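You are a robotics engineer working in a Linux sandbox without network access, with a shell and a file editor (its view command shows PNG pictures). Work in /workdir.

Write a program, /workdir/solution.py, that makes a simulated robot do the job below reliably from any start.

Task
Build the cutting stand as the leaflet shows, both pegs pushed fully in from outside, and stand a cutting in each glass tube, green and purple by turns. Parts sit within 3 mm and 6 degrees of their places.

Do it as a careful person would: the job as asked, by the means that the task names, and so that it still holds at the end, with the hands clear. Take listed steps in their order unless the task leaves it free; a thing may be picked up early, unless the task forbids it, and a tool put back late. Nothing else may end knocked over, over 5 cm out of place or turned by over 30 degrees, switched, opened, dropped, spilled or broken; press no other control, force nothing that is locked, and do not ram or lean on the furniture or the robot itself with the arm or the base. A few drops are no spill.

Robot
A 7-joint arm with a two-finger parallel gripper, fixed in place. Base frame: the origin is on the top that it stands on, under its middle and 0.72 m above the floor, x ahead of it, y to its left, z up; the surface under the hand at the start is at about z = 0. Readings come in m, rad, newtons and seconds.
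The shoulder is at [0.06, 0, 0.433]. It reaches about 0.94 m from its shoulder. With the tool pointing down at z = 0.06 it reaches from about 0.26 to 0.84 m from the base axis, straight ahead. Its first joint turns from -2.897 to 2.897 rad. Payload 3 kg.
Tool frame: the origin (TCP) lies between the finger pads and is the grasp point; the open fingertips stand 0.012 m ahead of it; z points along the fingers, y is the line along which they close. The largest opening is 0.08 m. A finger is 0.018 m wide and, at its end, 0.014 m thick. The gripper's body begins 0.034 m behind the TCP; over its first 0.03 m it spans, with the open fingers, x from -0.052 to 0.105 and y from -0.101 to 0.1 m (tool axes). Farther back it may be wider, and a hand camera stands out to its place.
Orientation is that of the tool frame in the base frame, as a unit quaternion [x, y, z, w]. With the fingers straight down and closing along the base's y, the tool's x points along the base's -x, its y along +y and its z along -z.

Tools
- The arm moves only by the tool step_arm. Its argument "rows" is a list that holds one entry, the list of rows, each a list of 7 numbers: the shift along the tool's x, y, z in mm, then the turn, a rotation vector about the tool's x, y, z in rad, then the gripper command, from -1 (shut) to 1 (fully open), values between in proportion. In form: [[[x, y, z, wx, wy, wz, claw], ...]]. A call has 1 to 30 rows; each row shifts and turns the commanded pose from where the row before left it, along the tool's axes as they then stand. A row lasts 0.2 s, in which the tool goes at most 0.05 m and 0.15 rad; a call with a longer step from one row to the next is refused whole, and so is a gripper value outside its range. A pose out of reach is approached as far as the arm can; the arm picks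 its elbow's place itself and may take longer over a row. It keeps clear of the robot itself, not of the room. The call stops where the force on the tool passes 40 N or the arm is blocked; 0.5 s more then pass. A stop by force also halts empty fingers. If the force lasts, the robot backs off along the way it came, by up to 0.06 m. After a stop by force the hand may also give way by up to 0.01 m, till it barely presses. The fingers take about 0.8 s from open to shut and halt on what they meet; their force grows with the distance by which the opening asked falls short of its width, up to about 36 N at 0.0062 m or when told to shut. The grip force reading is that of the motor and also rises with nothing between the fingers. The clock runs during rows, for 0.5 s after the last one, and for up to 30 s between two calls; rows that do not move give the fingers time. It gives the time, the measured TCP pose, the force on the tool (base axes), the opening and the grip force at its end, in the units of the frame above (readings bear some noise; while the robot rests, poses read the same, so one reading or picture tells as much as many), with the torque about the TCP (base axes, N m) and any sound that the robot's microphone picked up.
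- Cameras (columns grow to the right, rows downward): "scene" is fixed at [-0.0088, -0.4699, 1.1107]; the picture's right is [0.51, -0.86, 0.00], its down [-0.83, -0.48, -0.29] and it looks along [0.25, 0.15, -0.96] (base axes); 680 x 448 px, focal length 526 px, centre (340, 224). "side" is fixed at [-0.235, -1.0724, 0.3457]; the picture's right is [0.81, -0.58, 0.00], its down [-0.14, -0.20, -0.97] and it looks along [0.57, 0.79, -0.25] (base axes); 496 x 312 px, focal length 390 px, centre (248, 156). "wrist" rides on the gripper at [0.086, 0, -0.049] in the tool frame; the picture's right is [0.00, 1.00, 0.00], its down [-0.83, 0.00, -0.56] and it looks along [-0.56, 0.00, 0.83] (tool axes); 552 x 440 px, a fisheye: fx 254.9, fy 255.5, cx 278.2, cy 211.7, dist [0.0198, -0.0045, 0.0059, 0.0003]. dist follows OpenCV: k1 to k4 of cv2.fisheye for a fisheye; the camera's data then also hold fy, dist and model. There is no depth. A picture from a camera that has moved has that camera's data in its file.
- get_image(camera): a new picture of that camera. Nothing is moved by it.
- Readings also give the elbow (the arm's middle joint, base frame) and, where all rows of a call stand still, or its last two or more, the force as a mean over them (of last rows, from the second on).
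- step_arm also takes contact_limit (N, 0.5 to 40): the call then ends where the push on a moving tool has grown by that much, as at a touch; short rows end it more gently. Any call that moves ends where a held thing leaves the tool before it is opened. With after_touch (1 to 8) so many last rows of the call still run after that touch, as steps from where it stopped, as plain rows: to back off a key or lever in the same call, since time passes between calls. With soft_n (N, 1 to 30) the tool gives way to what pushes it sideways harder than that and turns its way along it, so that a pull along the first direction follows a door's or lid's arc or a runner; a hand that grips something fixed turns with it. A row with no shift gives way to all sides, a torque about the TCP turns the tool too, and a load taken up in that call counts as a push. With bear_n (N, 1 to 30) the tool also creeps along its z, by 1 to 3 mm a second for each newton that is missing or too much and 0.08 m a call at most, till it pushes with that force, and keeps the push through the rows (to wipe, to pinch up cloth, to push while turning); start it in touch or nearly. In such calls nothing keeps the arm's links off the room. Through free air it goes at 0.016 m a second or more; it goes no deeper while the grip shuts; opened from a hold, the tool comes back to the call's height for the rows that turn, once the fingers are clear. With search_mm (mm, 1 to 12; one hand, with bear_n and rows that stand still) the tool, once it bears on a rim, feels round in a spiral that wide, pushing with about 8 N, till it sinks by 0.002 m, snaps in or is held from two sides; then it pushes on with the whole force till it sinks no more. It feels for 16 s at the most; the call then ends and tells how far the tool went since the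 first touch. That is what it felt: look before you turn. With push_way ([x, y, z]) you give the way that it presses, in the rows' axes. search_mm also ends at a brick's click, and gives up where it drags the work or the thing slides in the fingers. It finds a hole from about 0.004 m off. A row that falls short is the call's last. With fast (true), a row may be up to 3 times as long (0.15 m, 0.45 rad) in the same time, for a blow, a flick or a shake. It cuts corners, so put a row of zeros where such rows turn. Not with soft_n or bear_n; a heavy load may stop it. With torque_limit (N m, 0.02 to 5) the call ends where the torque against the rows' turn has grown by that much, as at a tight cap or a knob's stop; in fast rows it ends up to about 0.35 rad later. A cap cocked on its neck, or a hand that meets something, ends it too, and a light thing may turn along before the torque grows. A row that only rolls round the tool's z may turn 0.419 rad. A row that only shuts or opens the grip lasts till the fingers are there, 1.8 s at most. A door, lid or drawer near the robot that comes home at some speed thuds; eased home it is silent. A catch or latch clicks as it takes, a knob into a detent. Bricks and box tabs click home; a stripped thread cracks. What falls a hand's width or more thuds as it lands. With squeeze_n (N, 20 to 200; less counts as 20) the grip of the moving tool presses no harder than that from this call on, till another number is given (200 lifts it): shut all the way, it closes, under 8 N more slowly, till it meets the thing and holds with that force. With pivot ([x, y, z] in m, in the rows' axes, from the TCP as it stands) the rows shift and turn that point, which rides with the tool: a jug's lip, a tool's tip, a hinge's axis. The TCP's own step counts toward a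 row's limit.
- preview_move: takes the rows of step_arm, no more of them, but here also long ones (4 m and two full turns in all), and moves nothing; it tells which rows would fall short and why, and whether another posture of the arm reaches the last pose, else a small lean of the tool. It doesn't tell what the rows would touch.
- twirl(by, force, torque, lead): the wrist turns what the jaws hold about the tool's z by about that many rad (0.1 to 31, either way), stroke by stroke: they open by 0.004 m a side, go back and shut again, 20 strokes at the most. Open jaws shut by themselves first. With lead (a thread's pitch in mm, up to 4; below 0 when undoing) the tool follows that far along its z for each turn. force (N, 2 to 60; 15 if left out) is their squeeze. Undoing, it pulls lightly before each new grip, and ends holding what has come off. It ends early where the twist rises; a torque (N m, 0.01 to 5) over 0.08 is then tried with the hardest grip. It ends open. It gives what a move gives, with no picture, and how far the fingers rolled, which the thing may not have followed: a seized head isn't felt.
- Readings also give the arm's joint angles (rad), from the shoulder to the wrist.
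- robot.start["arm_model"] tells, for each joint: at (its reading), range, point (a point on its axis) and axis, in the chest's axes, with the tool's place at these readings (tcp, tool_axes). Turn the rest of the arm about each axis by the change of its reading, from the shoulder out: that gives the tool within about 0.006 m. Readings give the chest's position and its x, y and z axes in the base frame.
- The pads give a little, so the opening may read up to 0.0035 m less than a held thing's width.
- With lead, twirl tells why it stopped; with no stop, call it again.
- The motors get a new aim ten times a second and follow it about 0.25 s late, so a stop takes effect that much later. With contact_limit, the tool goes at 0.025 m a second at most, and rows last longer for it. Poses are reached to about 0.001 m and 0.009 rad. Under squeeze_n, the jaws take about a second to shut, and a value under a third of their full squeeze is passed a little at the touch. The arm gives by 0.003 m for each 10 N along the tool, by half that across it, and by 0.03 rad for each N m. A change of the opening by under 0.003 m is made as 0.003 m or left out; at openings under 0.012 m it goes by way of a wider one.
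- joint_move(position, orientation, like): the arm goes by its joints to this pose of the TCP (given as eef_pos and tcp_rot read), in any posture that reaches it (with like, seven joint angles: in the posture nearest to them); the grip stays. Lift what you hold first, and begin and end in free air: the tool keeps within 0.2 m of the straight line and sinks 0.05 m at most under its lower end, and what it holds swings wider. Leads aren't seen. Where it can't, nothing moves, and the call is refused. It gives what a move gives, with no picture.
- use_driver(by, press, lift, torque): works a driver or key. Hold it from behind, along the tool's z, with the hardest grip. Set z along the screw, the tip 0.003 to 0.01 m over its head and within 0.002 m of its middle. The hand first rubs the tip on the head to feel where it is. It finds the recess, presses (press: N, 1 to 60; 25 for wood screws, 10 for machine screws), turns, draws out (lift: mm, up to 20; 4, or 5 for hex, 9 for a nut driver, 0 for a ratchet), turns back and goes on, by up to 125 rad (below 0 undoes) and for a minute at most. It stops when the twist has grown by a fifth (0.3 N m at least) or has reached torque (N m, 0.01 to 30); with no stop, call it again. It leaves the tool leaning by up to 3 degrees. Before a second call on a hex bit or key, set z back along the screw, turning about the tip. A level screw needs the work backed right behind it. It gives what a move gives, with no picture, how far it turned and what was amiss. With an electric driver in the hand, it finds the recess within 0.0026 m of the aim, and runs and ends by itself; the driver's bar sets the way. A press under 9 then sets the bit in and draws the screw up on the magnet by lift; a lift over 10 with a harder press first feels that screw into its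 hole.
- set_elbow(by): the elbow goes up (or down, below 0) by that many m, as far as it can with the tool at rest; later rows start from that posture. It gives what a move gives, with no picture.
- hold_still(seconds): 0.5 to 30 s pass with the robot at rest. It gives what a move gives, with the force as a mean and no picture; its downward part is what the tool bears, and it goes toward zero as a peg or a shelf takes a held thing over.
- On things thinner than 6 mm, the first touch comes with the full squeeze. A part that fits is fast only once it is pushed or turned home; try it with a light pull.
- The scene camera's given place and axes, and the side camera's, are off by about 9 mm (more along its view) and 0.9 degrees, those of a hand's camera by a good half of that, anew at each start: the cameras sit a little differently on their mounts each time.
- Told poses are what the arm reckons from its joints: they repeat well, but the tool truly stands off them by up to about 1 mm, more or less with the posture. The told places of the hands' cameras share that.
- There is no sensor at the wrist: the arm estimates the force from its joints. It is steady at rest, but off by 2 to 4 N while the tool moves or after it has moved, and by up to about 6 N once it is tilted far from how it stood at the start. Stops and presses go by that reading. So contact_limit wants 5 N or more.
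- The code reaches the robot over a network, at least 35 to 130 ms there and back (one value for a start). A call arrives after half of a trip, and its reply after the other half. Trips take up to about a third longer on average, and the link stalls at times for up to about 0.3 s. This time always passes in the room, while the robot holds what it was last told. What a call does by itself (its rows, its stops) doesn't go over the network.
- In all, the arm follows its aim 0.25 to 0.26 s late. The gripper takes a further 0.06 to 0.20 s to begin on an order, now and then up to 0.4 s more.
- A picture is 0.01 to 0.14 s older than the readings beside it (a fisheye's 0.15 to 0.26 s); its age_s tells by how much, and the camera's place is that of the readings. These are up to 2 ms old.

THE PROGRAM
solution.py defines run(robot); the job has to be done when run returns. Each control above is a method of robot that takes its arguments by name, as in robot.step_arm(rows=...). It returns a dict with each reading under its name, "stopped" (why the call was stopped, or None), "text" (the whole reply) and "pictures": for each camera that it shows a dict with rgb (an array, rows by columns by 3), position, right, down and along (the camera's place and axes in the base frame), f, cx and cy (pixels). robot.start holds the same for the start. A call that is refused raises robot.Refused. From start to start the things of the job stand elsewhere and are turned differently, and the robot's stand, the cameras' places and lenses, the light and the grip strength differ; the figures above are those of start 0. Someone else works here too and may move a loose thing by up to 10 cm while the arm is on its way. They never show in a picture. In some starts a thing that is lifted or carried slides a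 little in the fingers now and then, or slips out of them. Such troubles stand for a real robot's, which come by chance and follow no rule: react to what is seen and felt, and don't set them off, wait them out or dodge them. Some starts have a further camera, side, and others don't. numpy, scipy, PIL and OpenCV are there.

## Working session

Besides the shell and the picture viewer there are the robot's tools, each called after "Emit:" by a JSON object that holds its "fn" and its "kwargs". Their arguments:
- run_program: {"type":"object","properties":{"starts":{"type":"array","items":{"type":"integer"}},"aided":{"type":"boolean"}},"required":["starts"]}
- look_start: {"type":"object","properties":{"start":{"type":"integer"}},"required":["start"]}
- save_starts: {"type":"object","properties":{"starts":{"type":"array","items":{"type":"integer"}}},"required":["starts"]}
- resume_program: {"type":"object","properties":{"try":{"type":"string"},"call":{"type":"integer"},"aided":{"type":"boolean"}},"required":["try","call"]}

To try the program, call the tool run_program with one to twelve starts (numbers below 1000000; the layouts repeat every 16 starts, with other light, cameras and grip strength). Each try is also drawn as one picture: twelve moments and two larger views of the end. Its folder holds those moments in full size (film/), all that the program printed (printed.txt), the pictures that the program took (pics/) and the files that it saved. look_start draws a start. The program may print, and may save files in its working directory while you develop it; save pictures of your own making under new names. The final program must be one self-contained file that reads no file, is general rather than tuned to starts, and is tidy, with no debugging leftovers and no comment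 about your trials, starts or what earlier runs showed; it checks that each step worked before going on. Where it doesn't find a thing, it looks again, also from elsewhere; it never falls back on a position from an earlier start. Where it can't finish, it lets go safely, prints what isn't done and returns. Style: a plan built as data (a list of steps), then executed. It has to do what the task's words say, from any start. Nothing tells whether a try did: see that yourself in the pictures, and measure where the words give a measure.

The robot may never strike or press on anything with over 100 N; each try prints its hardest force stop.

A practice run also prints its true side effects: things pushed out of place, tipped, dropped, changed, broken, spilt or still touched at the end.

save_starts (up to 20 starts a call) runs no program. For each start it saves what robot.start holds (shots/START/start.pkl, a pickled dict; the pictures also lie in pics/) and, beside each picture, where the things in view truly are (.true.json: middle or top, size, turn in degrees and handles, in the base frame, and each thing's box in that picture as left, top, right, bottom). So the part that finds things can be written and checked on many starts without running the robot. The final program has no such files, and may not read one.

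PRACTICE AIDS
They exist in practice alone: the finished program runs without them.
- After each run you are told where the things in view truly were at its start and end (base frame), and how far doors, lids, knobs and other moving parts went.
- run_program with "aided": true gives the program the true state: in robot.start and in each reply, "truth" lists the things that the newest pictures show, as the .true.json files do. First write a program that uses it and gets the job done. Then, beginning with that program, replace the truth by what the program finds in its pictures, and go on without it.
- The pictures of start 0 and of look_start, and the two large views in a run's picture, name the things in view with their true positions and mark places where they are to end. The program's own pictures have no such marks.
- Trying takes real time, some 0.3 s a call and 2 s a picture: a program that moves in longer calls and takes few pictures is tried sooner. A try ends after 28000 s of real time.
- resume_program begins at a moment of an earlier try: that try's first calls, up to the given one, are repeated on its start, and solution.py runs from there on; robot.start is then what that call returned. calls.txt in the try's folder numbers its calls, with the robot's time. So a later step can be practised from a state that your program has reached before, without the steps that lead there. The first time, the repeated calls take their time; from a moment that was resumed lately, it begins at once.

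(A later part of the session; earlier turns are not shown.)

```bash
cd /workdir && cat src/20_vision* src/25_plants*
```

```text
# ---------------------------------------------------------------- pictures

CAMERA = pose([0.086, 0, -0.0489]) @ pose(turn=-34.22 * DEG * EY) @ pose(turn=90 * DEG * EZ)


class Mount:
    """How a camera truly sits, as against what is told of it."""

    def __init__(self):
        self.T = np.eye(4)


class View:
    """One picture, with its camera's pose and lens, and the pose and opening of the hand when it was taken."""

    def __init__(self, picture, mount, tool, opening):
        self.rgb = np.asarray(picture["rgb"])[..., :3].astype(np.float32)
        self.told = frame(picture["position"], picture["along"], np.asarray(picture["right"], float))
        self.mount, self.tool = mount, tool
        self.focal = np.array([picture["f"], picture.get("fy", picture["f"])], float)
        self.centre = np.array([picture["cx"], picture["cy"]], float)
        self.dist = picture["dist"] if picture.get("model") == "fisheye" else None
        self.size = np.array(self.rgb.shape[1::-1])
        on_hand = gap(self.told, tool @ CAMERA)[0] < 0.02
        self.hand = Body("hand", hand_shape(opening, camera=not on_hand))
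        if on_hand:
            self.tool = tool.copy()
            self.tool[:3, :3] = self.told[:3, :3] @ CAMERA[:3, :3].T
            self.told = self.tool @ CAMERA

    def imagined(self, tool):
        """The hand camera's view from another pose of the tool, without a picture."""
        view = copy.copy(self)
        view.tool, view.told = tool, tool @ CAMERA
        return view

    @property
    def T(self):
        return self.told @ self.mount.T

    @property
    def eye(self):
        return self.T[:3, 3]

    def _bend(self, angle):
        return np.polyval(list(self.dist[::-1]) + [1], np.minimum(angle, 1.3) ** 2)

    def project(self, points):
        T = self.T
        c = (points - T[:3, 3]) @ T[:3, :3]
        if self.dist is None:
            return self.centre + self.focal * c[..., :2] / np.maximum(c[..., 2:], 1e-6)
        off = np.maximum(np.hypot(c[..., :1], c[..., 1:2]), 1e-9)
        angle = np.arctan2(off, c[..., 2:])
        return self.centre + self.focal * c[..., :2] * (angle * self._bend(angle) / off)

    def rays(self, pixels):
        """Directions in the base frame."""
        p = (np.asarray(pixels, float) - self.centre) / self.focal
        if self.dist is None:
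            return unit(np.concatenate([p, np.ones_like(p[..., :1])], -1)) @ self.T[:3, :3].T
        off = np.maximum(np.linalg.norm(p, axis=-1, keepdims=True), 1e-9)
        angle = off
        for _ in range(6):
            angle = off / self._bend(angle)
        return np.concatenate([p * np.sin(angle) / off, np.cos(angle)], -1) @ self.T[:3, :3].T

    def on_level(self, pixels, height):
        rays = self.rays(pixels)
        return self.eye + rays * ((height - self.eye[2]) / np.minimum(rays[..., 2:], -1e-3))

    def inside(self, pixels, border=4):
        ok = ((pixels > border) & (pixels < self.size - 1 - border)).all(-1)
        if self.dist is not None:
            ok &= np.linalg.norm(pixels - self.centre, axis=-1) < self.size[0] / 2 - 6 - border
        return ok

    def shows(self, points, bodies):
        """Which points are in the picture and not behind the hand or one of these bodies."""
        seen = self.inside(self.project(points))
        for body in [self.hand] + [b for b in bodies if b.shape.opaque]:
            if seen.any():
                back = inv(body.at(self.tool))
                seen[seen] = ~body.shape.hides(carry(back, self.eye), carry(back, points[seen]))
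        return seen

    def edges(self, body, bodies):
        """The pieces of a body's edges that should show among these bodies, in the base frame."""
        T = body.at(self.tool)
        points, outward = body.shape.edges(carry(inv(T), self.eye))
        probes = carry(T, points[:, ::2] + 0.4 * MM * outward[:, None])
        points = carry(T, points)[self.shows(probes.reshape(-1, 3), bodies).reshape(-1, 3).all(1)]
        pixels = self.project(points[:, [0, -1]])
        return points[np.linalg.norm(pixels[:, 1] - pixels[:, 0], axis=-1) > 1.2]


def sample(image, pixels):
    flat = pixels.reshape(-1, 2).astype(np.float32)
    padded = np.resize(flat, (len(flat) // 1024 + 1, 1024, 2))
    values = cv2.remap(image, padded, None, cv2.INTER_LINEAR, borderMode=cv2.BORDER_REPLICATE)
    return values.reshape((-1,) + image.shape[2:])[:len(flat)].reshape(pixels.shape[:-1] + image.shape[2:])


def edge_map(rgb, blur):
    """Edges as doubled-angle vectors of a length up to one, whichever side is the brighter."""
    smooth = cv2.GaussianBlur(rgb, (0, 0), 0.7)
    gx, gy = (cv2.Sobel(smooth, cv2.CV_32F, dx, 1 - dx, scale=1 / 8) for dx in (1, 0))
    xx, yy, xy = (gx * gx).sum(-1), (gy * gy).sum(-1), (gx * gy).sum(-1)
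    faint = 1.5 + 0.035 * cv2.GaussianBlur(smooth.mean(-1), (0, 0), 3)
    power = np.maximum(xx + yy, 0.8 * cv2.dilate(xx + yy, np.ones((3, 3), np.uint8)))
    return cv2.GaussianBlur(np.dstack([xx - yy, 2 * xy]) / (power + faint ** 2)[..., None], (0, 0), blur)


def doubled(tangent):
    """The doubled-angle vector of the normal to this direction."""
    t = unit(tangent)
    return np.stack([t[..., 1] ** 2 - t[..., 0] ** 2, -2 * t[..., 0] * t[..., 1]], -1)


def thinned(items, most):
    return items[np.linspace(0, len(items) - 1, min(most, len(items))).astype(int)]


def sweep(body, changes, views, bodies):
    """How well a body and its riders match the edges in the views after each of these small changes of its pose."""
    total, count = np.zeros(len(changes)), 0
    for view in views:
        pieces = thinned(np.concatenate([view.edges(b, bodies) for b in bodies if body in b.chain()]), 120)
        if not len(pieces):
            continue
        ends, T = view.project(pieces[:, [0, -1]]), body.at(view.tool)
        moves = T @ changes @ inv(T)
        pixels = view.project(pieces[:, 2] @ moves[:, :3, :3].transpose(0, 2, 1) + moves[:, None, :3, 3])
        match = (sample(edge_map(view.rgb, 1.5), pixels) * doubled(ends[:, 1] - ends[:, 0])).sum(-1)
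        total += (match * view.inside(pixels)).sum(1)
        count += len(pieces)
    return total / max(count, 1)


def scan(members, rests, centre, reach, yaws, views, cell, count=4):
    """The likeliest poses of a group of bodies, the first of which carries the rest, anywhere near a centre.

    rests are the ways in which it may lie, each tried at these yaws and at every cell within reach.
    """
    root, kept = members[0], members[0].T
    middle = np.array([centre[0], centre[1], 0.0])
    size, pad = int(reach / cell), int(0.27 / cell) if len(members) > 1 else int(1.3 * root.shape.radius() / cell) + 2
    across = np.arange(-size - pad, size + pad + 1) * cell
    ground = middle + np.stack(np.broadcast_arrays(across[None, :], across[:, None], 0.0), -1)

    @functools.lru_cache(None)
    def field(view, level):
        pixels = view.project(ground + level * 2 * cell * EZ)
        return cv2.split(edge_map(sample(view.rgb, pixels), 0.7) * view.inside(pixels, 6)[..., None])

    @functools.lru_cache(None)
    def outline(view, rest, sector):
        root.put(pose(middle, sector * 30 * DEG * EZ) @ rests[rest])
        pieces = np.concatenate([view.edges(member, members) for member in members])
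        return carry(inv(root.at()), thinned(pieces, 130)[:, ::2])

    found = []
    for rest, yaw in itertools.product(range(len(rests)), yaws):
        T, total, used = pose(middle, yaw * EZ) @ rests[rest], np.zeros((2 * size + 1,) * 2, np.float32), 0
        for view in views:
            pieces = carry(T, outline(view, rest, round(yaw / (30 * DEG))))
            levels = np.round(pieces[:, 1, 2] / (2 * cell))
            sight = pieces - view.eye
            flat = view.eye + sight * ((levels[:, None] * 2 * cell - view.eye[2]) / sight[..., 2])[..., None]
            corners = np.round((flat[:, 1, :2] - middle[:2]) / cell).astype(int).clip(-pad, pad) + pad
            for level, (x, y), normal in zip(levels, corners, doubled(flat[:, 2, :2] - flat[:, 0, :2])):
                for plane, share in zip(field(view, int(level)), normal):
                    cv2.scaleAdd(plane[y:y + 2 * size + 1, x:x + 2 * size + 1], share, total, total)
            used += len(pieces)
        for _ in range(count):
            _, best, _, (x, y) = cv2.minMaxLoc(total)
            found.append((best / (used + 10), moved(T, [(x - size) * cell, (y - size) * cell, 0])))
            cv2.circle(total, (x, y), int(0.015 / cell), -1.0, -1)
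    root.T, best = kept, []
    for score, T in sorted(found, key=lambda entry: -entry[0]):
        if len(best) < count and all(gap(T, other)[0] > 0.012 or gap(T, other)[1] > 0.5 for _, other in best):
            best.append((score, T))
    return best


def find_edges(view, points, reach):
    """Looks across each piece of edge; gives its normal, and the offsets and strengths of the best steps."""
    pixels = view.project(points)
    normal = unit(np.gradient(pixels, axis=1))[..., ::-1] * [-1, 1]
    offsets = np.arange(-reach - 1.5, reach + 1.6, 0.5)
    profile = sample(view.rgb, pixels[:, :, None] + offsets[:, None] * normal[:, :, None]).mean(1)
    profile = (profile[:, :-2] + 2 * profile[:, 1:-1] + profile[:, 2:]) / 4
    slope = np.linalg.norm(profile[:, 2:] - profile[:, :-2], axis=-1)
    slope /= 1.5 + 0.035 * profile.mean((1, 2))[:, None]
    left, middle, right = slope[:, :-2], slope[:, 1:-1], slope[:, 2:]
    peak = np.where((middle > left) & (middle >= right), middle, 0)
    where = offsets[3:-3] + 0.25 * (left - right) / np.minimum(left - 2 * middle + right, -1e-6)
    best = np.argsort(-peak, 1)[:, :3]
    peak, where = np.take_along_axis(peak, best, 1), np.take_along_axis(where, best, 1)
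    strength = peak ** 2 / (1 + peak ** 2) * np.sqrt(peak / np.maximum(peak[:, :1], 1e-6))
    return normal[:, 2], np.where(peak > 0, where, 0), strength


def crowded(view, points):
    """Pieces that lie so close beside another that the two blur into one."""
    pixels = view.project(points[:, ::2])
    along, length = unit(pixels[:, 2] - pixels[:, 0]), np.linalg.norm(pixels[:, 2] - pixels[:, 0], axis=-1)
    apart = pixels[None, :, 1] - pixels[:, None, 1]
    across = np.abs(apart[..., 0] * along[:, None, 1] - apart[..., 1] * along[:, None, 0])
    beside = np.abs((apart * along[:, None]).sum(-1)) < 0.7 * length[:, None]
    return (beside & (np.abs(along @ along.T) > 0.9) & (across > 0.6) & (across < 2.8)).any(1)


def spread(shift, turn):
    """Six numbers from shifts in mm and turns in degrees, each one number or three."""
    return np.concatenate([np.broadcast_to(shift, 3) * MM, np.broadcast_to(turn, 3) * DEG])


Match = collections.namedtuple("Match", "share count")


def fit(views, free, bodies, reach=(6, 3, 2)):
    """Moves bodies, with those that ride on them, till their edges lie on the edges in the views.

    free lists (body or mount, expected T, spread), the spread as six numbers in its own axes. Gives for each body
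    that was moved the share of its pieces of edge that were found, and how many of them should show.
    """
    things = [thing for thing, _, _ in free]
    shown = [body for body in bodies if any(link in things for link in body.chain())]
    stiffness = np.concatenate([wide ** -2.0 for _, _, wide in free])
    found = {body: Match(0.0, 0) for body in shown}
    for width in reach:
        rows = []
        for view, (owner, body) in itertools.product(views, enumerate(shown)):
            points = view.edges(body, bodies)
            if not len(points):
                continue
            normal, where, strength = find_edges(view, points, width)
            middle = points[:, 2]
            pull = ((view.project(middle[:, None] + 1e-5 * np.eye(3)) - view.project(middle)[:, None])
                    * normal[:, None]).sum(-1) / 1e-5
            J = np.zeros((len(points), len(things), 6))
            for index, thing in enumerate(things):
                if thing is view.mount or thing in body.chain():
                    T, sign = (view.T, -1) if thing is view.mount else (thing.at(view.tool), 1)
                    own = sign * pull @ T[:3, :3]
                    J[:, index] = np.hstack([own, np.cross(carry(inv(T), middle), own)])
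            trust = np.where(crowded(view, points), 0.15, 1.0)
            rows.append((J.reshape(len(points), -1), where, strength, trust, np.full(len(points), owner)))
        if not rows:
            break
        J, offsets, strengths, trust, owners = (np.concatenate(column) for column in zip(*rows))
        astray = np.concatenate([twist(inv(expected) @ thing.T) for thing, expected, _ in free])
        change = np.zeros(len(stiffness))
        for scale in np.geomspace(max(width / 2, 0.6), max(width / 6, 0.5), 6):
            vote = strengths / (1 + ((offsets - (J @ change)[:, None]) / scale) ** 2) ** 2
            weight = trust * vote.max(1) / max(scale, 0.7) ** 2
            aim = np.take_along_axis(offsets, vote.argmax(1)[:, None], 1)[:, 0]
            change = np.linalg.solve((J.T * weight) @ J + np.diag(stiffness), J.T @ (weight * aim) - stiffness * astray)
        for thing, (shift, turn) in zip(things, change.reshape(-1, 2, 3)):
            thing.T = thing.T @ pose(shift, turn)
        hit = (strengths * (np.abs(offsets - (J @ change)[:, None]) < 1.0)).max(1)
        for owner, body in enumerate(shown):
            mine = trust * (owners == owner)
            found[body] = Match(float(mine @ hit / max(mine.sum(), 1)), int(mine.sum()))
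    return found


def pooled(found):
    count = sum(match.count for match in found.values())
    return Match(sum(match.share * match.count for match in found.values()) / max(count, 1), count)


def mixes(shifts, turns):
    """Every mix of shifts (mm) along the three axes and turns (degrees) about them, the small ones first."""
    x = np.array(list(itertools.product(*map(np.atleast_1d, shifts + turns))), float)
    x = x[np.argsort(((x / np.maximum(np.abs(x).max(0), 1e-9)) ** 2).sum(1), kind="stable")]
    return pose(x[:, :3] * MM, x[:, 3:] * DEG)


def track(body, expected, wide, jumps, views, bodies, riders=()):
    """Measures a body that is either near its expected pose or has made one of these jumps from there.

    riders are further entries for fit. Gives the match, and whether it has jumped.
    """
    things = [body] + [thing for thing, _, _ in riders]
    before = [thing.T for thing in things]
    jump = jumps[np.argmax(sweep(body, jumps, views, bodies) * np.linspace(1, 0.85, len(jumps)))]
    trials = []
    for change, least, handicap in ((np.eye(4), 0, 0), (jump, spread(1, 0.6), 0.1)):
        for thing, T in zip(things, [before[0] @ change] + before[1:]):
            thing.T = T
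        match = pooled(fit(views, [(body, expected @ change, np.maximum(wide, least)), *riders], bodies, (4, 3, 2, 2)))
        trials.append((match.share * match.count / (match.count + 3) - handicap, match, [thing.T for thing in things]))
    jumped = trials[1][0] > trials[0][0]
    _, match, poses = trials[int(jumped)]
    for thing, T in zip(things, poses):
        thing.T = T
    return match, jumped


# ---------------------------------------------------------------- cuttings in pictures

LEAVES = np.array([(0, 8, 134), (0, 14, 137), (0, 20, 139), (0, 26, 139), (0, 30, 139), (5, 14, 137), (-5, 14, 137),
                   (3, 22, 139), (-3, 22, 139), (6, -2, 146), (11, -3.5, 149), (0, 6, 153), (0, 0, 142), (0, 0, 150)]) * MM
LEAVES = np.concatenate([LEAVES, LEAVES * [-1, -1, 1]])
SPINE = np.outer(np.arange(1.5, 128, 4), EZ) * MM
BARE = np.array([(0, 0, -7), (0, 0, -4), (0, 0, -1.5), (0, 0, 166)]) * MM     # just past its two ends
HALO = Shape().solid([-6, -6, -4], [6, 6, 130]).solid([-15, -37, 125], [15, 37, 147]).solid([-19, -16, 140], [19, 16, 163])
PRINTED_PLANTS = Shape().solid([25, -1, 22], [178, 1, 70])
MIDDLE = pose(STEM_LENGTH / 2 * MM * EZ)
OTHER = {"green": "purple", "purple": "green"}


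def broad(image, size):
    """The image without its bright features narrower than this."""
    return cv2.morphologyEx(image, cv2.MORPH_OPEN, cv2.getStructuringElement(cv2.MORPH_ELLIPSE, (size | 1, size | 1)))


@functools.lru_cache(32)
def tint(view, colour):
    """How green or how purple each pixel is, from 0 to 1."""
    red, green, blue = cv2.split(cv2.GaussianBlur(view.rgb, (0, 0), 0.6) + 8)
    sign, most = (1, 0.12) if colour == "green" else (-1, 0.05)
    lead = sign * (3 * green - 1.5 * (red + blue)) / (red + green + blue)
    return np.clip((lead - broad(cv2.medianBlur(lead, 5), 15).clip(-0.06, most) - 0.07) / 0.2, 0, 1)


def tinted(view, colour, points, bodies):
    """Which points show in this colour, and which show at all: plants of the other colour hide them too."""
    pixels = view.project(points)
    hit = sample(cv2.dilate(tint(view, colour), np.ones((3, 3), np.uint8)), pixels) > 0.4
    shown = view.shows(points, bodies) & (hit | (sample(tint(view, OTHER[colour]), pixels) < 0.3))
    return hit & shown, shown


def likeness(cutting, changes, views):
    """How much the views show of a cutting after each of these changes of its pose, summed over its points."""
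    total = np.zeros(len(changes))
    for view in views:
        poses, image = cutting.at(view.tool) @ changes, tint(view, cutting.colour)
        spine, leaves, bare = (points @ poses[:, :3, :3].transpose(0, 2, 1) + poses[:, None, :3, 3]
                               for points in (SPINE, LEAVES, BARE))
        side = STEM_RADIUS * MM * unit(np.cross(poses[:, None, :3, 2], spine - view.eye))
        marks = [(leaves, 0.8), (bare, -0.7)] + [(spine + k * side, weight) for k, weight in
                                                 ((-2.1, -0.25), (-0.45, 0.5), (0.45, 0.5), (2.1, -0.25))]
        for points, weight in marks:
            pixels = view.project(points)
            total += weight * (sample(image, pixels) * view.inside(pixels, 0)).sum(1)
    return total


def fit_cutting(cutting, views, bodies, wide, about=MIDDLE):
    """Moves a cutting to where the views show it; wide tells how far off it may be, in the axes of about."""
    draw = np.random.default_rng(0)
    mean, scatter = np.zeros(6), np.diag(wide)
    for _ in range(14):
        tries = mean + draw.normal(size=(140, 6)) @ scatter.T
        changes = about @ pose(tries[:, :3], tries[:, 3:]) @ inv(about)
        best = tries[np.argsort(0.15 * ((tries / wide) ** 2).sum(1) - likeness(cutting, changes, views))[:20]]
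        scatter = np.linalg.cholesky(0.7 * (best - mean).T @ (best - mean) / len(best) + 0.3 * scatter @ scatter.T)
        mean = best.mean(0)
    cutting.T = cutting.T @ about @ pose(mean[:3], mean[3:]) @ inv(about)
    points = np.concatenate([SPINE, LEAVES[::2]])
    hits, shown = np.sum([tinted(v, cutting.colour, carry(cutting.at(v.tool), points), bodies) for v in views], (0, 2))
    return Match(hits / max(shown, 1), int(shown))


def stem_points(colour, views, bodies, centre, reach):
    """Points within reach of a centre where the views agree on a thin thing of this colour, and which views do."""
    points, stems = [], []
    page = inv(next(body for body in bodies if body.name == "leaflet").T)
    for view in views:
        distance, image = np.linalg.norm(centre - view.eye), tint(view, colour)
        thin = image - broad(image, int(3 + 3 * STEM_RADIUS * MM * view.focal[0] / max(distance - 0.08, 0.06)))
        pixels = np.argwhere(thin > 0.2)[:, ::-1]
        printed = PRINTED_PLANTS.hides(carry(page, view.eye), carry(page, view.eye + 2 * view.rays(pixels)))
        thin[tuple(pixels[printed].T[::-1])] = 0
        stems.append(cv2.dilate(thin, np.ones((2, 2), np.uint8)))
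        pixels = np.argwhere(thin > 0.45)[:, ::-1]
        pixels = thinned(pixels[view.inside(pixels)], 2500)
        along = np.arange(max(distance - reach, 0.05), distance + reach, 0.003)
        cloud = (view.eye + view.rays(pixels)[:, None] * along[:, None]).reshape(-1, 3)
        points.append(cloud[(np.abs(cloud[:, 2] - 0.09) < 0.092) & (np.linalg.norm(cloud - centre, axis=1) < reach)])
    points = np.unique(np.round(np.concatenate(points) / 0.002), axis=0) * 0.002
    hits = np.array([sample(thin, view.project(points)) > 0.35 for view, thin in zip(views, stems)])
    points, hits = points[hits.sum(0) >= 2], hits[:, hits.sum(0) >= 2]
    coloured, shown = np.stack([tinted(view, colour, points, bodies) for view in views], 1)
    likely = ((hits & shown).sum(0) >= 2) & (coloured.sum(0) >= 0.74 * shown.sum(0))
    return points[likely], (hits & shown)[:, likely].T


def stem_through(points, votes):
    """A pose whose z axis runs along the best straight row among the points, with its origin in the row's middle."""
    a, b = points[np.random.default_rng(len(points)).choice(len(points), (2, 6000), p=votes ** 3 / sum(votes ** 3))]
    apart = np.abs(np.linalg.norm(b - a, axis=1) - 0.085) < 0.055
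    points, votes = thinned(points, 3000), thinned(votes, 3000)
    most, best = 24, None
    for start, end in zip(a[apart][:700], b[apart]):
        offsets = points - (start + end) / 2
        along = offsets @ unit(end - start)
        near = ((offsets ** 2).sum(1) - along ** 2 < 0.0025 ** 2) & (np.abs(along) < 0.1)
        filled = np.zeros(41)
        np.maximum.at(filled, np.round(along[near] / 0.005).astype(int) + 20, votes[near])
        if filled.sum() > most:
            most, best = filled.sum(), points[near]
    if best is None:
        return None
    axes = np.linalg.svd(best - best.mean(0), full_matrices=False)[2]
    return frame(best.mean(0) + axes[0] * np.percentile((best - best.mean(0)) @ axes[0], [0, 100]).mean(), axes[0], axes[1])


def find_cuttings(colour, views, bodies, centre, reach, likely=()):
    """The cuttings of a colour that the views show near a centre; likely are poses to try first."""
    (points, hits), found, likely = stem_points(colour, views, bodies, centre, reach), [], list(likely)
    rolls = pose(turn=np.outer(np.arange(0, 180, 20) * DEG, EZ))
    slides = np.concatenate([pose(turn=flip * np.pi * EX) @ pose(shift * MM * EZ) @ inv(MIDDLE) @ rolls
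                             for flip in (0, 1) for shift in range(-52, 53, 4)])
    for _ in range(len(likely) + 8):
        if likely:
            line, ways = likely.pop(0), [rolls]
        else:
            line = stem_through(points, hits.sum(1)) if len(points) > 10 else None
            ways = [slides, np.concatenate([pose(shift * MM * EZ) @ rolls for shift in range(-16, 17, 2)])]
            if line is None:
                break
        cutting = Body(f"{colour} cutting", cutting_shape(), line, kind="cutting", colour=colour)
        for changes in ways:
            cutting.T = cutting.T @ changes[likeness(cutting, changes, views).argmax()]
            match = fit_cutting(cutting, views, bodies, spread([1.2, 1.2, 2], [1.5, 1.5, 10]))
        own = np.linalg.norm(carry(inv(cutting.T), points)[:, :2], axis=1) < 0.003
        if match.share > 0.78 and match.count > 20 * len(views) and own.sum() > 20:
            found.append(cutting)
            back = inv(cutting.T)
            for index, view in enumerate(views):
                hits[:, index] &= ~HALO.hides(carry(back, view.eye), carry(back, 3 * points - 2 * view.eye))
        left = (hits.sum(1) >= 2) & (np.linalg.norm(carry(inv(line), points)[:, :2], axis=1) > 0.004)
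        points, hits = points[left], hits[left]
    return found
```

```bash
cd /workdir && cat src/30_reach* src/40_arm* src/50_grips*
```

```text
# ---------------------------------------------------------------- the arm's geometry

SHOULDER = np.array([0.06, 0.0, 0.433])
UPPER_ARM, FOREARM = np.array([0.0825, 0, 0.316]), np.array([-0.0825, 0, 0.384])
WRIST_OFFSET, HAND_LENGTH = 0.088, 0.207
Q_LOW = np.array([-2.862, -1.727, -2.862, 0.105, -2.862, -0.575, -3.647])
Q_HIGH = np.array([2.862, 1.727, 2.862, 3.036, 2.862, 3.124, 2.076])
# Balls that cover the links: link, place in its axes, radius (mm).
BALLS = np.array([
    [0, 0, 0, -170, 62], [0, 0, -25, -100, 66], [0, 0, -62, -30, 66], [0, 0, -66, 0, 64],
    [1, 0, 66, 0, 64], [1, 0, 62, 30, 66], [1, 0, 25, 100, 66], [1, 0, 0, 160, 62],
    [2, -82, 0, -100, 62], [2, -50, 25, -55, 64], [2, 0, 56, 0, 58],
    [3, 0, -56, 0, 58], [3, -50, -25, 55, 64], [3, -82, 0, 100, 62],
    [4, 0, 0, -235, 60], [4, 0, 42, -185, 54], [4, 0, 76, -135, 40], [4, 0, 84, -85, 40], [4, 0, 76, -40, 46],
    [4, 0, 70, 0, 54],
    [5, 0, 5, 0, 56], [5, -44, 0, -5, 58], [5, -88, 0, -10, 54], [5, -88, 0, 40, 50]])
BALL_LINK, BALL_AT, BALL_RADIUS = BALLS[:, 0], BALLS[:, 1:4] * MM, BALLS[:, 4] * MM


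def about(axis, angle):
    """Rotation matrices about one of the three axes."""
    R = np.zeros(np.shape(angle) + (3, 3))
    i, j = (axis + 1) % 3, (axis + 2) % 3
    R[..., axis, axis] = 1
    R[..., i, i] = R[..., j, j] = np.cos(angle)
    R[..., j, i], R[..., i, j] = np.sin(angle), -np.sin(angle)
    return R


def wrap(angle, middle=0.0):
    return (angle - middle + np.pi) % (2 * np.pi) - np.pi + middle


def forward(q):
    """The tool's pose and the middles of the balls, for a stack of postures."""
    turns = [about(2, q[..., 0])]
    for joint in range(1, 7):
        turns.append(turns[-1] @ about(1 if joint % 2 else 2, q[..., joint]))
    elbow = SHOULDER + turns[2] @ UPPER_ARM
    wrist = elbow + turns[3] @ FOREARM
    tool = pose(wrist - WRIST_OFFSET * turns[5][..., 0] + HAND_LENGTH * turns[6][..., 2])
    tool[..., :3, :3] = turns[6]
    origins = [SHOULDER, SHOULDER, elbow, elbow, wrist, wrist]
    return tool, np.stack([origins[link] + turns[link] @ at for link, at in zip(BALL_LINK, BALL_AT)], -2)


def postures(T, last=np.linspace(Q_LOW[6] + 0.02, Q_HIGH[6] - 0.02, 100)):
    """The postures that reach a pose of the tool, at these angles of the last joint."""
    R6 = T[:3, :3] @ about(2, -last)
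    span = T[:3, 3] - HAND_LENGTH * T[:3, 2] + WRIST_OFFSET * R6[..., 0] - SHOULDER
    a, b = np.linalg.norm(UPPER_ARM), np.linalg.norm(FOREARM)
    straight = np.arctan2(UPPER_ARM[0], UPPER_ARM[2]) - np.arctan2(FOREARM[0], FOREARM[2])
    found = []
    with np.errstate(invalid="ignore"):
        q4 = straight + np.arccos(((span ** 2).sum(-1) - a * a - b * b) / (2 * a * b))
        span4 = UPPER_ARM @ about(1, q4) + FOREARM
        span6 = np.einsum("nji,nj->ni", R6, span)
        swing = np.arccos(span4[:, 2] / np.hypot(span6[:, 0], span6[:, 2]))
        for side in (1, -1):
            q6 = wrap(np.arctan2(-span6[:, 0], span6[:, 2]) + side * swing, 1.27)
            span5 = np.einsum("nij,nj->ni", about(1, q6), span6)
            q5 = wrap(np.arctan2(span4[:, 1], span4[:, 0]) - np.arctan2(span5[:, 1], span5[:, 0]))
            R3 = R6 @ about(1, -q6) @ about(2, -q5) @ about(1, -q4)
            for lean in (1, -1):
                q1 = np.arctan2(lean * R3[:, 1, 2], lean * R3[:, 0, 2])
                q3 = np.arctan2(lean * R3[:, 2, 1], -lean * R3[:, 2, 0])
                found.append(np.stack([q1, lean * np.arccos(R3[:, 2, 2].clip(-1, 1)), q3, q4, q5, q6, last], -1))
        q = np.concatenate(found)
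        return q[((q > Q_LOW) & (q < Q_HIGH)).all(-1)]


def strain(q):
    """How awkward postures are: near a joint's limit, stretched out, or twisted away from elbow-up."""
    spare = np.minimum(q - Q_LOW, Q_HIGH - q)
    spare[..., 3] = np.minimum(3 * (Q_HIGH[3] - q[..., 3]), q[..., 3] - 0.6)
    return (8 * (np.maximum(0.4 - spare, 0) ** 2).sum(-1) + 0.25 * q[..., 2] ** 2 + 0.12 * q[..., 4] ** 2
            + 0.4 * np.maximum(np.abs(q[..., 0]) - 2.0, 0))


def follow(q, poses):
    """The posture q and those that follow it along these poses; None where the arm can't go on smoothly."""
    path = [q]
    for T in poses:
        options = postures(T, q[6] + np.linspace(-0.5, 0.5, 41))
        jump = np.linalg.norm(options - q, axis=-1)
        if not len(options) or jump.min() > 0.9:
            return None
        q = options[np.argmin(jump + 0.3 * strain(options))]
        path.append(q)


def spare_reach(poses):
    """By how much poses are within reach, by a quick test that passes all that the arm can reach, and some more."""
    span = poses[..., :3, 3] - HAND_LENGTH * poses[..., :3, 2] - SHOULDER
    along = (span * poses[..., :3, 2]).sum(-1)
    across = np.sqrt(np.maximum((span ** 2).sum(-1) - along ** 2, 0))
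    return np.minimum(0.718 - np.hypot(along, across - WRIST_OFFSET), np.hypot(along, across + WRIST_OFFSET) - 0.22)


def line_up(corners, shift=0.012, turn=0.1):
    """Poses close together along the straight ways from each of these poses to the next."""
    poses = [corners[0][None]]
    for A, B in zip(corners, corners[1:]):
        distance, angle = gap(A, B)
        count = int(np.ceil(max(distance / shift, angle / turn, 1e-6)))
        poses.append(blend(A, B, np.arange(1, count + 1) / count))
    return np.concatenate(poses)


# ---------------------------------------------------------------- free room

FAR = 0.03      # gaps are measured up to this
ARM_MARGIN, SWING_MARGIN = 0.012, 0.025
LEAST_GAP = {"mounting": 3.0, "leaflet": 4.0, "counter": 8.0, "cutting": -9.0}     # mm; leaves may be brushed


def placed(poses, shape):
    """Middles, axes and half sizes of a shape's blocks at each of these poses."""
    blocks = np.array(shape.blocks)
    middle = np.einsum("kij,mj->kmi", poses[:, :3, :3], blocks[:, :3]) + poses[:, None, :3, 3]
    return (middle.reshape(-1, 3), np.repeat(poses[:, :3, :3], len(blocks), 0), np.tile(blocks[:, 3:], (len(poses), 1)))


def block_gaps(a, b):
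    """At least how far blocks are apart, pair by pair, by their separating axes."""
    (middle_a, axes_a, half_a), (middle_b, axes_b, half_b) = a, b
    R = axes_a.transpose(0, 2, 1) @ axes_b
    t = np.einsum("nki,nk->ni", axes_a, middle_b - middle_a)
    size, i, j = np.abs(R), [1, 2, 0], [2, 0, 1]
    faces_a = np.abs(t) - half_a - np.einsum("nij,nj->ni", size, half_b)
    faces_b = np.abs(np.einsum("nij,ni->nj", R, t)) - half_b - np.einsum("nij,ni->nj", size, half_a)
    crossed = (np.abs(t[:, j, None] * R[:, i] - t[:, i, None] * R[:, j])
               - half_a[:, i, None] * size[:, j] - half_a[:, j, None] * size[:, i]
               - half_b[:, None, i] * size[:, :, j] - half_b[:, None, j] * size[:, :, i])
    sine = np.sqrt(np.maximum(1 - R ** 2, 1e-9))
    crossed = np.where(sine > 0.05, crossed / sine, -1).reshape(-1, 9)
    return np.hstack([faces_a, faces_b, crossed]).max(1)


def ball_gaps(middles, radii, blocks):
    """Gaps between balls (..., balls, 3) and blocks, as (..., balls, blocks)."""
    centre, axes, half = blocks
    off = np.abs(np.einsum("...nk,nki->...ni", middles[..., None, :] - centre, axes)) - half
    return np.linalg.norm(np.maximum(off, 0), axis=-1) - radii[:, None]


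class Room:
    """The blocks of these bodies, to be kept clear of."""

    def __init__(self, bodies):
        parts = [placed(body.at()[None], body.shape) for body in bodies]
        self.blocks = tuple(np.concatenate(column) for column in zip(*parts))
        self.extent = np.einsum("nij,nj->ni", np.abs(self.blocks[1]), self.blocks[2])
        self.least = np.array([LEAST_GAP.get(body.kind, 0.7) * MM for body in bodies for _ in body.shape.blocks])

    def gaps(self, poses, shape, far=FAR):
        """For a shape at each of these poses, the gap to each block of the room, up to far."""
        middle, axes, half = placed(poses, shape)
        extent = np.einsum("nij,nj->ni", np.abs(axes), half) + far
        near = np.ones((len(middle), len(self.extent)), bool)
        for axis in range(3):
            near &= np.abs(middle[:, axis, None] - self.blocks[0][:, axis]) < extent[:, axis, None] + self.extent[:, axis]
        mine, theirs = np.nonzero(near)
        gaps = np.full(near.shape, far)
        gaps[mine, theirs] = block_gaps((middle[mine], axes[mine], half[mine]), [c[theirs] for c in self.blocks])
        return gaps.reshape(len(poses), -1, len(self.extent)).min(1).clip(None, far)

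    def tightness(self, poses, shape, exempt=None):
        """A cost for each pose that grows as the shape comes near to blocks, and is infinite where it's too near.

        exempt gives for each block a gap that is accepted as it is.
        """
        chunks = np.array_split(poses, len(poses) // 800 + 1)
        gaps = np.concatenate([self.gaps(chunk, shape, 0.016) for chunk in chunks if len(chunk)] or [self.least[None][:0]])
        if exempt is not None:
            gaps[gaps >= exempt] = FAR
        cost = np.where(self.least < 0, 0.25 * (1 - gaps / 0.004).clip(0) ** 2, (1 - (gaps - self.least) / 0.007).clip(0) ** 2)
        return np.where((gaps < self.least).any(1), np.inf, cost.sum(1))

    def gap(self, poses, shape):
        return self.gaps(poses, shape).min(1)

    def arm_gap(self, q, loads):
        """For a stack of postures, the least gap round the arm's links: to the room, to each other and to the loads.

        loads lists the shapes that go with the tool, each with its pose in the tool's axes.
        """
        tool, balls = forward(q)
        column, inner, outer, wrist = BALL_LINK <= 1, BALL_LINK <= 2, BALL_LINK >= 2, BALL_LINK >= 4
        apart = np.linalg.norm(balls[:, column, None] - balls[:, None, wrist], axis=-1)
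        least = (apart - BALL_RADIUS[column, None] - BALL_RADIUS[wrist]).min((1, 2)) + 0.01
        tall = self.blocks[0][:, 2] + self.extent[:, 2] > balls[:, outer, 2].min() - BALL_RADIUS.max() - FAR
        gaps = ball_gaps(balls[:, outer], BALL_RADIUS[outer], [c[tall] for c in self.blocks])
        least = np.minimum(least, gaps.min((1, 2), initial=FAR))
        for shape, T in loads:
            back = inv(tool @ T)
            local = np.einsum("kij,knj->kni", back[:, :3, :3], balls[:, inner]) + back[:, None, :3, 3]
            least = np.minimum(least, ball_gaps(local, BALL_RADIUS[inner], placed(np.eye(4)[None], shape)).min((1, 2)))
        return least

    def load_gap(self, tools, loads):
        return np.min([self.gap(tools @ T, shape) for shape, T in loads], 0)

    def posture_path(self, corners, loads, near=None):
        """The easiest postures along these poses of the tool that keep clear, with their cost; or (inf, None)."""
        options = postures(corners[0])
        cost = strain(options) + (0 if near is None else 0.12 * np.abs(options - near).sum(-1))
        options, cost = options[np.argsort(cost)], np.sort(cost)
        poses = line_up(corners, 0.05, 0.3)[1:]
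        for _ in range(6):
            if not len(options):
                break
            if self.arm_gap(options[:1], loads)[0] > ARM_MARGIN:
                path = follow(options[0], poses)
                if path is not None and self.arm_gap(path, loads).min() > ARM_MARGIN:
                    return cost[0] - strain(path[0]) + strain(path).max(), path
            other = np.abs(options - options[0]).max(-1) > 0.5
            options, cost = options[other], cost[other]
        return np.inf, None

    def swing_clear(self, a, b, loads):
        """Whether the arm can go straight by its joints from one posture to another."""
        q = np.linspace(a, b, int(np.abs(b - a).max() / 0.035) + 3)
        tools = forward(q)[0]
        places = tools[:, :3, 3]
        share = np.clip((places - places[0]) @ unit(places[-1] - places[0]), 0, np.linalg.norm(places[-1] - places[0]))
        stray = np.linalg.norm(places - places[0] - share[:, None] * unit(places[-1] - places[0]), axis=-1)
        if stray.max() > 0.17 or places[:, 2].min() < places[[0, -1], 2].min() - 0.035:
            return False
        gaps = np.minimum(self.load_gap(tools, loads), self.arm_gap(q, loads))
        gone = np.abs(q - a).max(-1)
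        leeway = np.minimum(gaps[0] + 0.05 * gone, gaps[-1] + 0.05 * gone[::-1]) - 0.002
        return bool((gaps >= np.minimum(SWING_MARGIN, leeway)).all())

    def routes(self, start, goal, loads):
        """Lists of postures by which the arm can get from one posture to another, the shortest first."""
        stops = []
        for q in (start, goal):
            tool = forward(q)[0]
            for height, most in ((0.06, 0), (0.15, 0.08), (0.26, 0.16)):
                outward = unit((tool[:3, 3] - SHOULDER) * [1, 1, 0])
                spread_out = np.clip(0.45 - outward @ (tool[:3, 3] - SHOULDER), -most, most)
                path = follow(q, line_up([tool, moved(tool, height * EZ + spread_out * outward)], 0.05)[1:])
                stops += [] if path is None else [path[-1]]
            toward = np.arctan2(*(tool[:3, 3] - SHOULDER)[1::-1]).clip(-2.6, 2.6)
            stops.append(np.array([toward, -0.2, 0, 2.15, 0, 1.19, q[6]]))
        stops += [(a + b) / 2 for a, b in ((stops[0], stops[-2]), (stops[len(stops) // 2 - 1], stops[-1]))]
        nodes = [start, goal] + stops
        length = np.abs(np.array(nodes)[:, None] - nodes).max(-1) + 0.5
        orders = [(0,) + via + (1,) for count in range(5) for via in itertools.permutations(range(2, len(nodes)), count)]
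        clear = functools.lru_cache(None)(lambda i, j: self.swing_clear(nodes[i], nodes[j], loads))
        for order in sorted(orders, key=lambda o: sum(length[i, j] for i, j in zip(o, o[1:]))):
            if all(clear(i, j) for i, j in zip(order, order[1:])):
                yield [nodes[i] for i in order[1:]]


# ---------------------------------------------------------------- driving the arm

WIDEST = 0.08
ROW_TIME = 0.2


class Arm:
    """The robot's controls, in terms of poses in the base frame."""

    def __init__(self, robot):
        self.robot = robot
        self.mishaps = (Trouble, robot.Refused, ValueError, LookupError)       # what may end a step early
        self.hand = Body("hand", None)
        self.mounts = collections.defaultdict(Mount)
        self._note(robot.start)
        self.aim = self.T       # the commanded pose, from which the next rows go on
        self.opening = min(self.width, WIDEST)
        self.first = {name: self._view(name, picture) for name, picture in robot.start["pictures"].items()}
        self.at_rest = True

    @property
    def T(self):
        return self.hand.T

    def _note(self, reply):
        self.hand.T = pose(reply["eef_pos"])
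        self.hand.T[:3, :3] = Rotation.from_quat(reply["tcp_rot"]).as_matrix()
        self.q, self.stopped = np.array(reply["joint angles"], float), reply.get("stopped")
        self.width, self.squeeze = reply["width"], reply["grasp_force"]
        self.force = np.array(reply["force"], float)  # dev
        self.hand.shape = hand_shape(round(self.width, 3))
        self.at_rest = False

    def _view(self, camera, picture):
        return View(picture, self.mounts[camera], self.T, round(self.width, 3))

    def _send(self, moves, **options):
        claw = float(np.clip(2 * self.opening / WIDEST - 1, -1, 1))
        rows = [[float(v) for v in move * [1e3, 1e3, 1e3, 1, 1, 1]] + [claw] for move in moves]
        self._note(self.robot.step_arm(rows=[rows], **options))

    def _arrived(self, aim):
        """Notes the commanded pose, unless the tool has stayed far from it."""
        distance, angle = gap(self.T, aim)
        near = distance < 0.005 and angle < 0.04
        self.aim = aim if near else self.T
        return near

    def glide(self, corners, speed=0.06, touch=None, rest=False, **options):
        """Goes straight from pose to pose; touch (N) ends it at a contact. Tells whether it got there."""
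        way = [self.aim] + list(corners)
        poses = line_up(way, speed * ROW_TIME, 0.06)
        moves = [twist(move) for move in inv(poses[:-1]) @ poses[1:]] + [np.zeros(6)] * (2 if rest else 0)
        if touch:
            options["contact_limit"] = touch
        for some in np.array_split(np.array(moves), -(-len(moves) // 30)):
            self._send(some, **options)
            if self.stopped:
                poses = line_up(way, 0.0003, 0.003)
                self._arrived(poses[np.argmin(((poses - self.T)[:, :3] ** 2 @ [0.01, 0.01, 0.01, 1]).sum(1))])
                return False
        self.at_rest = rest
        return self._arrived(way[-1])

    def land(self, T, tip, axis, tolerances):
        """Goes to T, and comes at it anew along an axis till a tip is as near to its place as the tolerances ask.

        tip is in the tool's axes; each tolerance is a direction, divided by the miss that is allowed along it.
        """
        way = [T]
        for _ in range(8):
            self.aim = blend(self.aim, self.T, 0.4)
            if not self.glide(way, touch=10, rest=True):
                return False
            note("      land", (carry(self.T, tip) - carry(T, tip)) @ tolerances.T)  # dev
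            if np.linalg.norm(tolerances @ (carry(self.T, tip) - carry(T, tip))) < 1:
                break
            way = [moved(T, 0.002 * axis), T]
        return True

    def jaws(self, opening, squeeze=None):
        self.opening = min(opening, WIDEST)
        self._send(np.zeros((3, 6)), **({"squeeze_n": squeeze} if squeeze else {}))
        self.at_rest = True

    def swing(self, q):
        """Goes by its joints to this posture. Tells whether the robot took the order."""
        T = forward(q)[0]
        try:
            self._note(self.robot.joint_move(position=T[:3, 3].tolist(), like=q.tolist(),
                                             orientation=Rotation.from_matrix(T[:3, :3]).as_quat().tolist()))
        except self.robot.Refused:
            return False
        self._arrived(T)
        return True

    def look(self, camera="wrist"):
        if not self.at_rest:
            self._send(np.zeros((1, 6)))
            self.at_rest = True
        view = self._view(camera, self.robot.get_image(camera=camera)["pictures"][camera])
        self.hand.T = view.tool
        return view


# ---------------------------------------------------------------- grips

# T is the tool's pose in the part's axes; the fingers come at the part with this opening and close to this width.
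Grip = collections.namedtuple("Grip", "T width opening cost")
TIPS = {"end": [(0, 0, -TENON)], "rail": [(-END_AT, 0, -5), (END_AT, 0, -5)], "peg": [(24, 0, 0)],
        "tube": [(0, 0, 0)], "cutting": [(0, 0, 0)]}    # the points that go in first


def grips_at(point, closing, tilt, width, cost, spare=14):
    """The two grips, one each way round, that point down the part's z and then lean about the closing direction."""
    T = frame(np.array(point) * MM, -EZ, np.cross(closing, -EZ)) @ pose(turn=tilt * DEG * EY)
    return [Grip(T @ turned(turn), width * MM, (width + spare) * MM, cost) for turn in (0, np.pi)]


def fingertip(tilt):
    """How far the fingers' lowest corner lies under the TCP, in mm, when the tool leans by so many degrees."""
    return 12 * np.cos(tilt * DEG) + 9.5 * np.abs(np.sin(tilt * DEG))


def poor_sight(kind, grip):
    """A cost for a grip with which the hand's camera sees the part's tips badly."""
    camera, tips = grip.T @ CAMERA, np.array(TIPS[kind]) * MM
    if kind == "rail":
        slots = carry(inv(camera), tips)
        return 1.2 * (np.abs(np.arctan2(slots[:, 1], slots[:, 2]) / DEG + 12).min() > 27)
    return (max(26 - np.arccos(unit(camera[:3, 3] - tips[0])[2]) / DEG, 0) / 12) ** 2


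@functools.lru_cache(None)
def grips(kind):
    """All the grips that are worth trying on a kind of part."""
    found = []
    if kind == "end":
        for tilt in steps(90, 15):
            found += grips_at((0, 0, 86), EX, tilt, 11.8, 0, 16)
            for x in steps(10, 2.5) if tilt else [0]:
                found += grips_at((x, 0, 88), EY, tilt, 28, 1 + abs(x) / 10)
    elif kind == "rail":
        for x, tilt, above in itertools.product(steps(96, 8), steps(50, 10), (-8.5, -3.5)):
            found += grips_at((x, 0, above + fingertip(tilt)), EY, tilt, 56, (x / 45) ** 2 + 1.5 * (above > -5), 12)
    elif kind == "peg":
        for tilt, back in itertools.product(steps(60, 15), (0, 3)):
            x = -2 - back - fingertip(90 - abs(tilt)) * (tilt <= 0) - 12 * (tilt > 0)
            found += grips_at((x, 0, fingertip(tilt) - 5.2), EY, tilt, 14, 0.1 * back, 12)
        for tilt in steps(75, 15):
            found += grips_at((4, 0, fingertip(tilt) - 5.2), EX, tilt, 39.5, 1, 12)
        return [grip._replace(T=pose(turn=quarter * np.pi / 2 * EX) @ grip.T) for quarter in range(4) for grip in found]
    else:
        for yaw, tilt in itertools.product(range(0, 180, 15), steps(90, 15)):
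            found += grips_at((0, 0, TUBE_LENGTH - 13), heading(yaw * DEG), tilt, 2 * TUBE_RADIUS, 0)
    found = [grip._replace(cost=grip.cost + poor_sight(kind, grip)) for grip in found]
    if kind == "rail":
        found += [grip._replace(T=pose(turn=np.pi * EX) @ grip.T) for grip in found]
    return found


def skewed_grips(kind):
    """Grips that are set a little askew and open less widely, for a part in a tight spot."""
    usual, draw = grips(kind), np.random.default_rng(0)
    offsets = draw.uniform(-1, 1, (8000, 6)) * spread([2, 3, 1.5], [15, 7, 15]) - spread([0, 0, 1.5], 0)
    spares = draw.choice([0.006, 0.01], len(offsets))
    return [Grip(grip.T @ change, grip.width, grip.width + spare, grip.cost + 3 * np.linalg.norm(change - np.eye(4)))
            for grip, change, spare in zip(itertools.cycle(usual), pose(offsets[:, :3], offsets[:, 3:]), spares)]


def stem_tools(cutting, ways):
    """Poses of the tool in a cutting's axes. Each way gives, in mm and degrees: the height on the stem, the roll round
    it from straight above, the tilt towards the leaves, the skew, how far the fingers reach under the stem, and a turn.
    """
    height, roll, tilt, skew, under, turn = np.asarray(ways, float).T
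    down = frame((0, 0, 0), EZ, 0.01 * EX - cutting.at()[2, :3])
    x = -6 * np.clip(tilt / 15, -1, 1)
    z = (fingertip(tilt) - under + x * np.sin(tilt * DEG)) / np.cos(tilt * DEG)
    return (down @ pose(np.outer(height * MM, EZ), np.outer(roll * DEG, EZ)) @ frame((0, 0, 0), EX, EZ)
            @ turned(skew * DEG) @ pose(turn=np.outer(tilt * DEG, EY)) @ pose(-MM * np.column_stack([x, 0 * x, z]))
            @ turned(np.pi * (turn > 0)))


def stem_grips(cutting):
    """Firm grips on a cutting's stem, with which it can be stood in a tube."""
    lying = abs(cutting.at()[2, 2]) < 0.7
    ways = np.array(list(itertools.product((116, 106, 94, 80), steps(16, 4) if lying else range(0, 360, 15),
                                           range(-60, 16, 15), [0], (4.5, 7, 10) if lying else [10], (0, 1))))
    costs = (116 - ways[:, 0]) / 30 + lying * np.abs(ways[:, 1]) / 20 + 0.12 * (10 - ways[:, 4])
    return [Grip(T, 2 * STEM_RADIUS * MM, 0.016, cost) for T, cost in zip(stem_tools(cutting, ways), costs)]


def scant_grips(cutting, room):
    """The grips that find the most room on a cutting in a tight spot; they only serve to move it elsewhere."""
    draw, found = np.random.default_rng(0), []
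    for skew, opening in ((6, 0.014), (28, 0.024)):
        hand, own = hand_shape(opening), Room([cutting])
        high = np.array([124, 35, 60, skew, 6, 1])
        low = np.array([6, -35, -60, -skew, 2, -1])
        ways = draw.uniform(low, high, (4000, 6))
        for scale in 0.1 * 0.65 ** np.arange(6):
            tools = cutting.at() @ stem_tools(cutting, ways)
            gaps = np.minimum((room.gaps(tools, hand, 0.012) - room.least.clip(-0.004)).min(1), own.gap(tools, hand) + 0.004)
            gaps = np.minimum(gaps, 0.3 * spare_reach(tools) - 0.002).clip(None, 0.004) + 0.3 * MM * ways[:, 4]
            best = ways[np.argsort(-gaps)[:50]]
            costs = 3 + skew / 20 - best[:, 4] / 3
            found += [Grip(T, 2 * STEM_RADIUS * MM, opening, cost) for T, cost in zip(stem_tools(cutting, best), costs)]
            ways = np.clip(np.repeat(best, 12, 0) + scale * (high - low) * draw.normal(size=(600, 6)), low, high)
    return found


def pinched(kind, T, grip):
    """The pose in the tool's axes that a part at T takes as the pads close on it."""
    across = T[1, :3]
    if kind in ("tube", "cutting"):
        normal = T[:3, :3] @ unit(across * [1, 1, 0])
    else:
        normal = T[:3, :3] @ np.round(across)
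    T = pose(turn=np.cross(normal, EY)) @ T
    return moved(T, -EY * carry(T, np.zeros(3) if kind == "cutting" else grip.T[:3, 3]))
```

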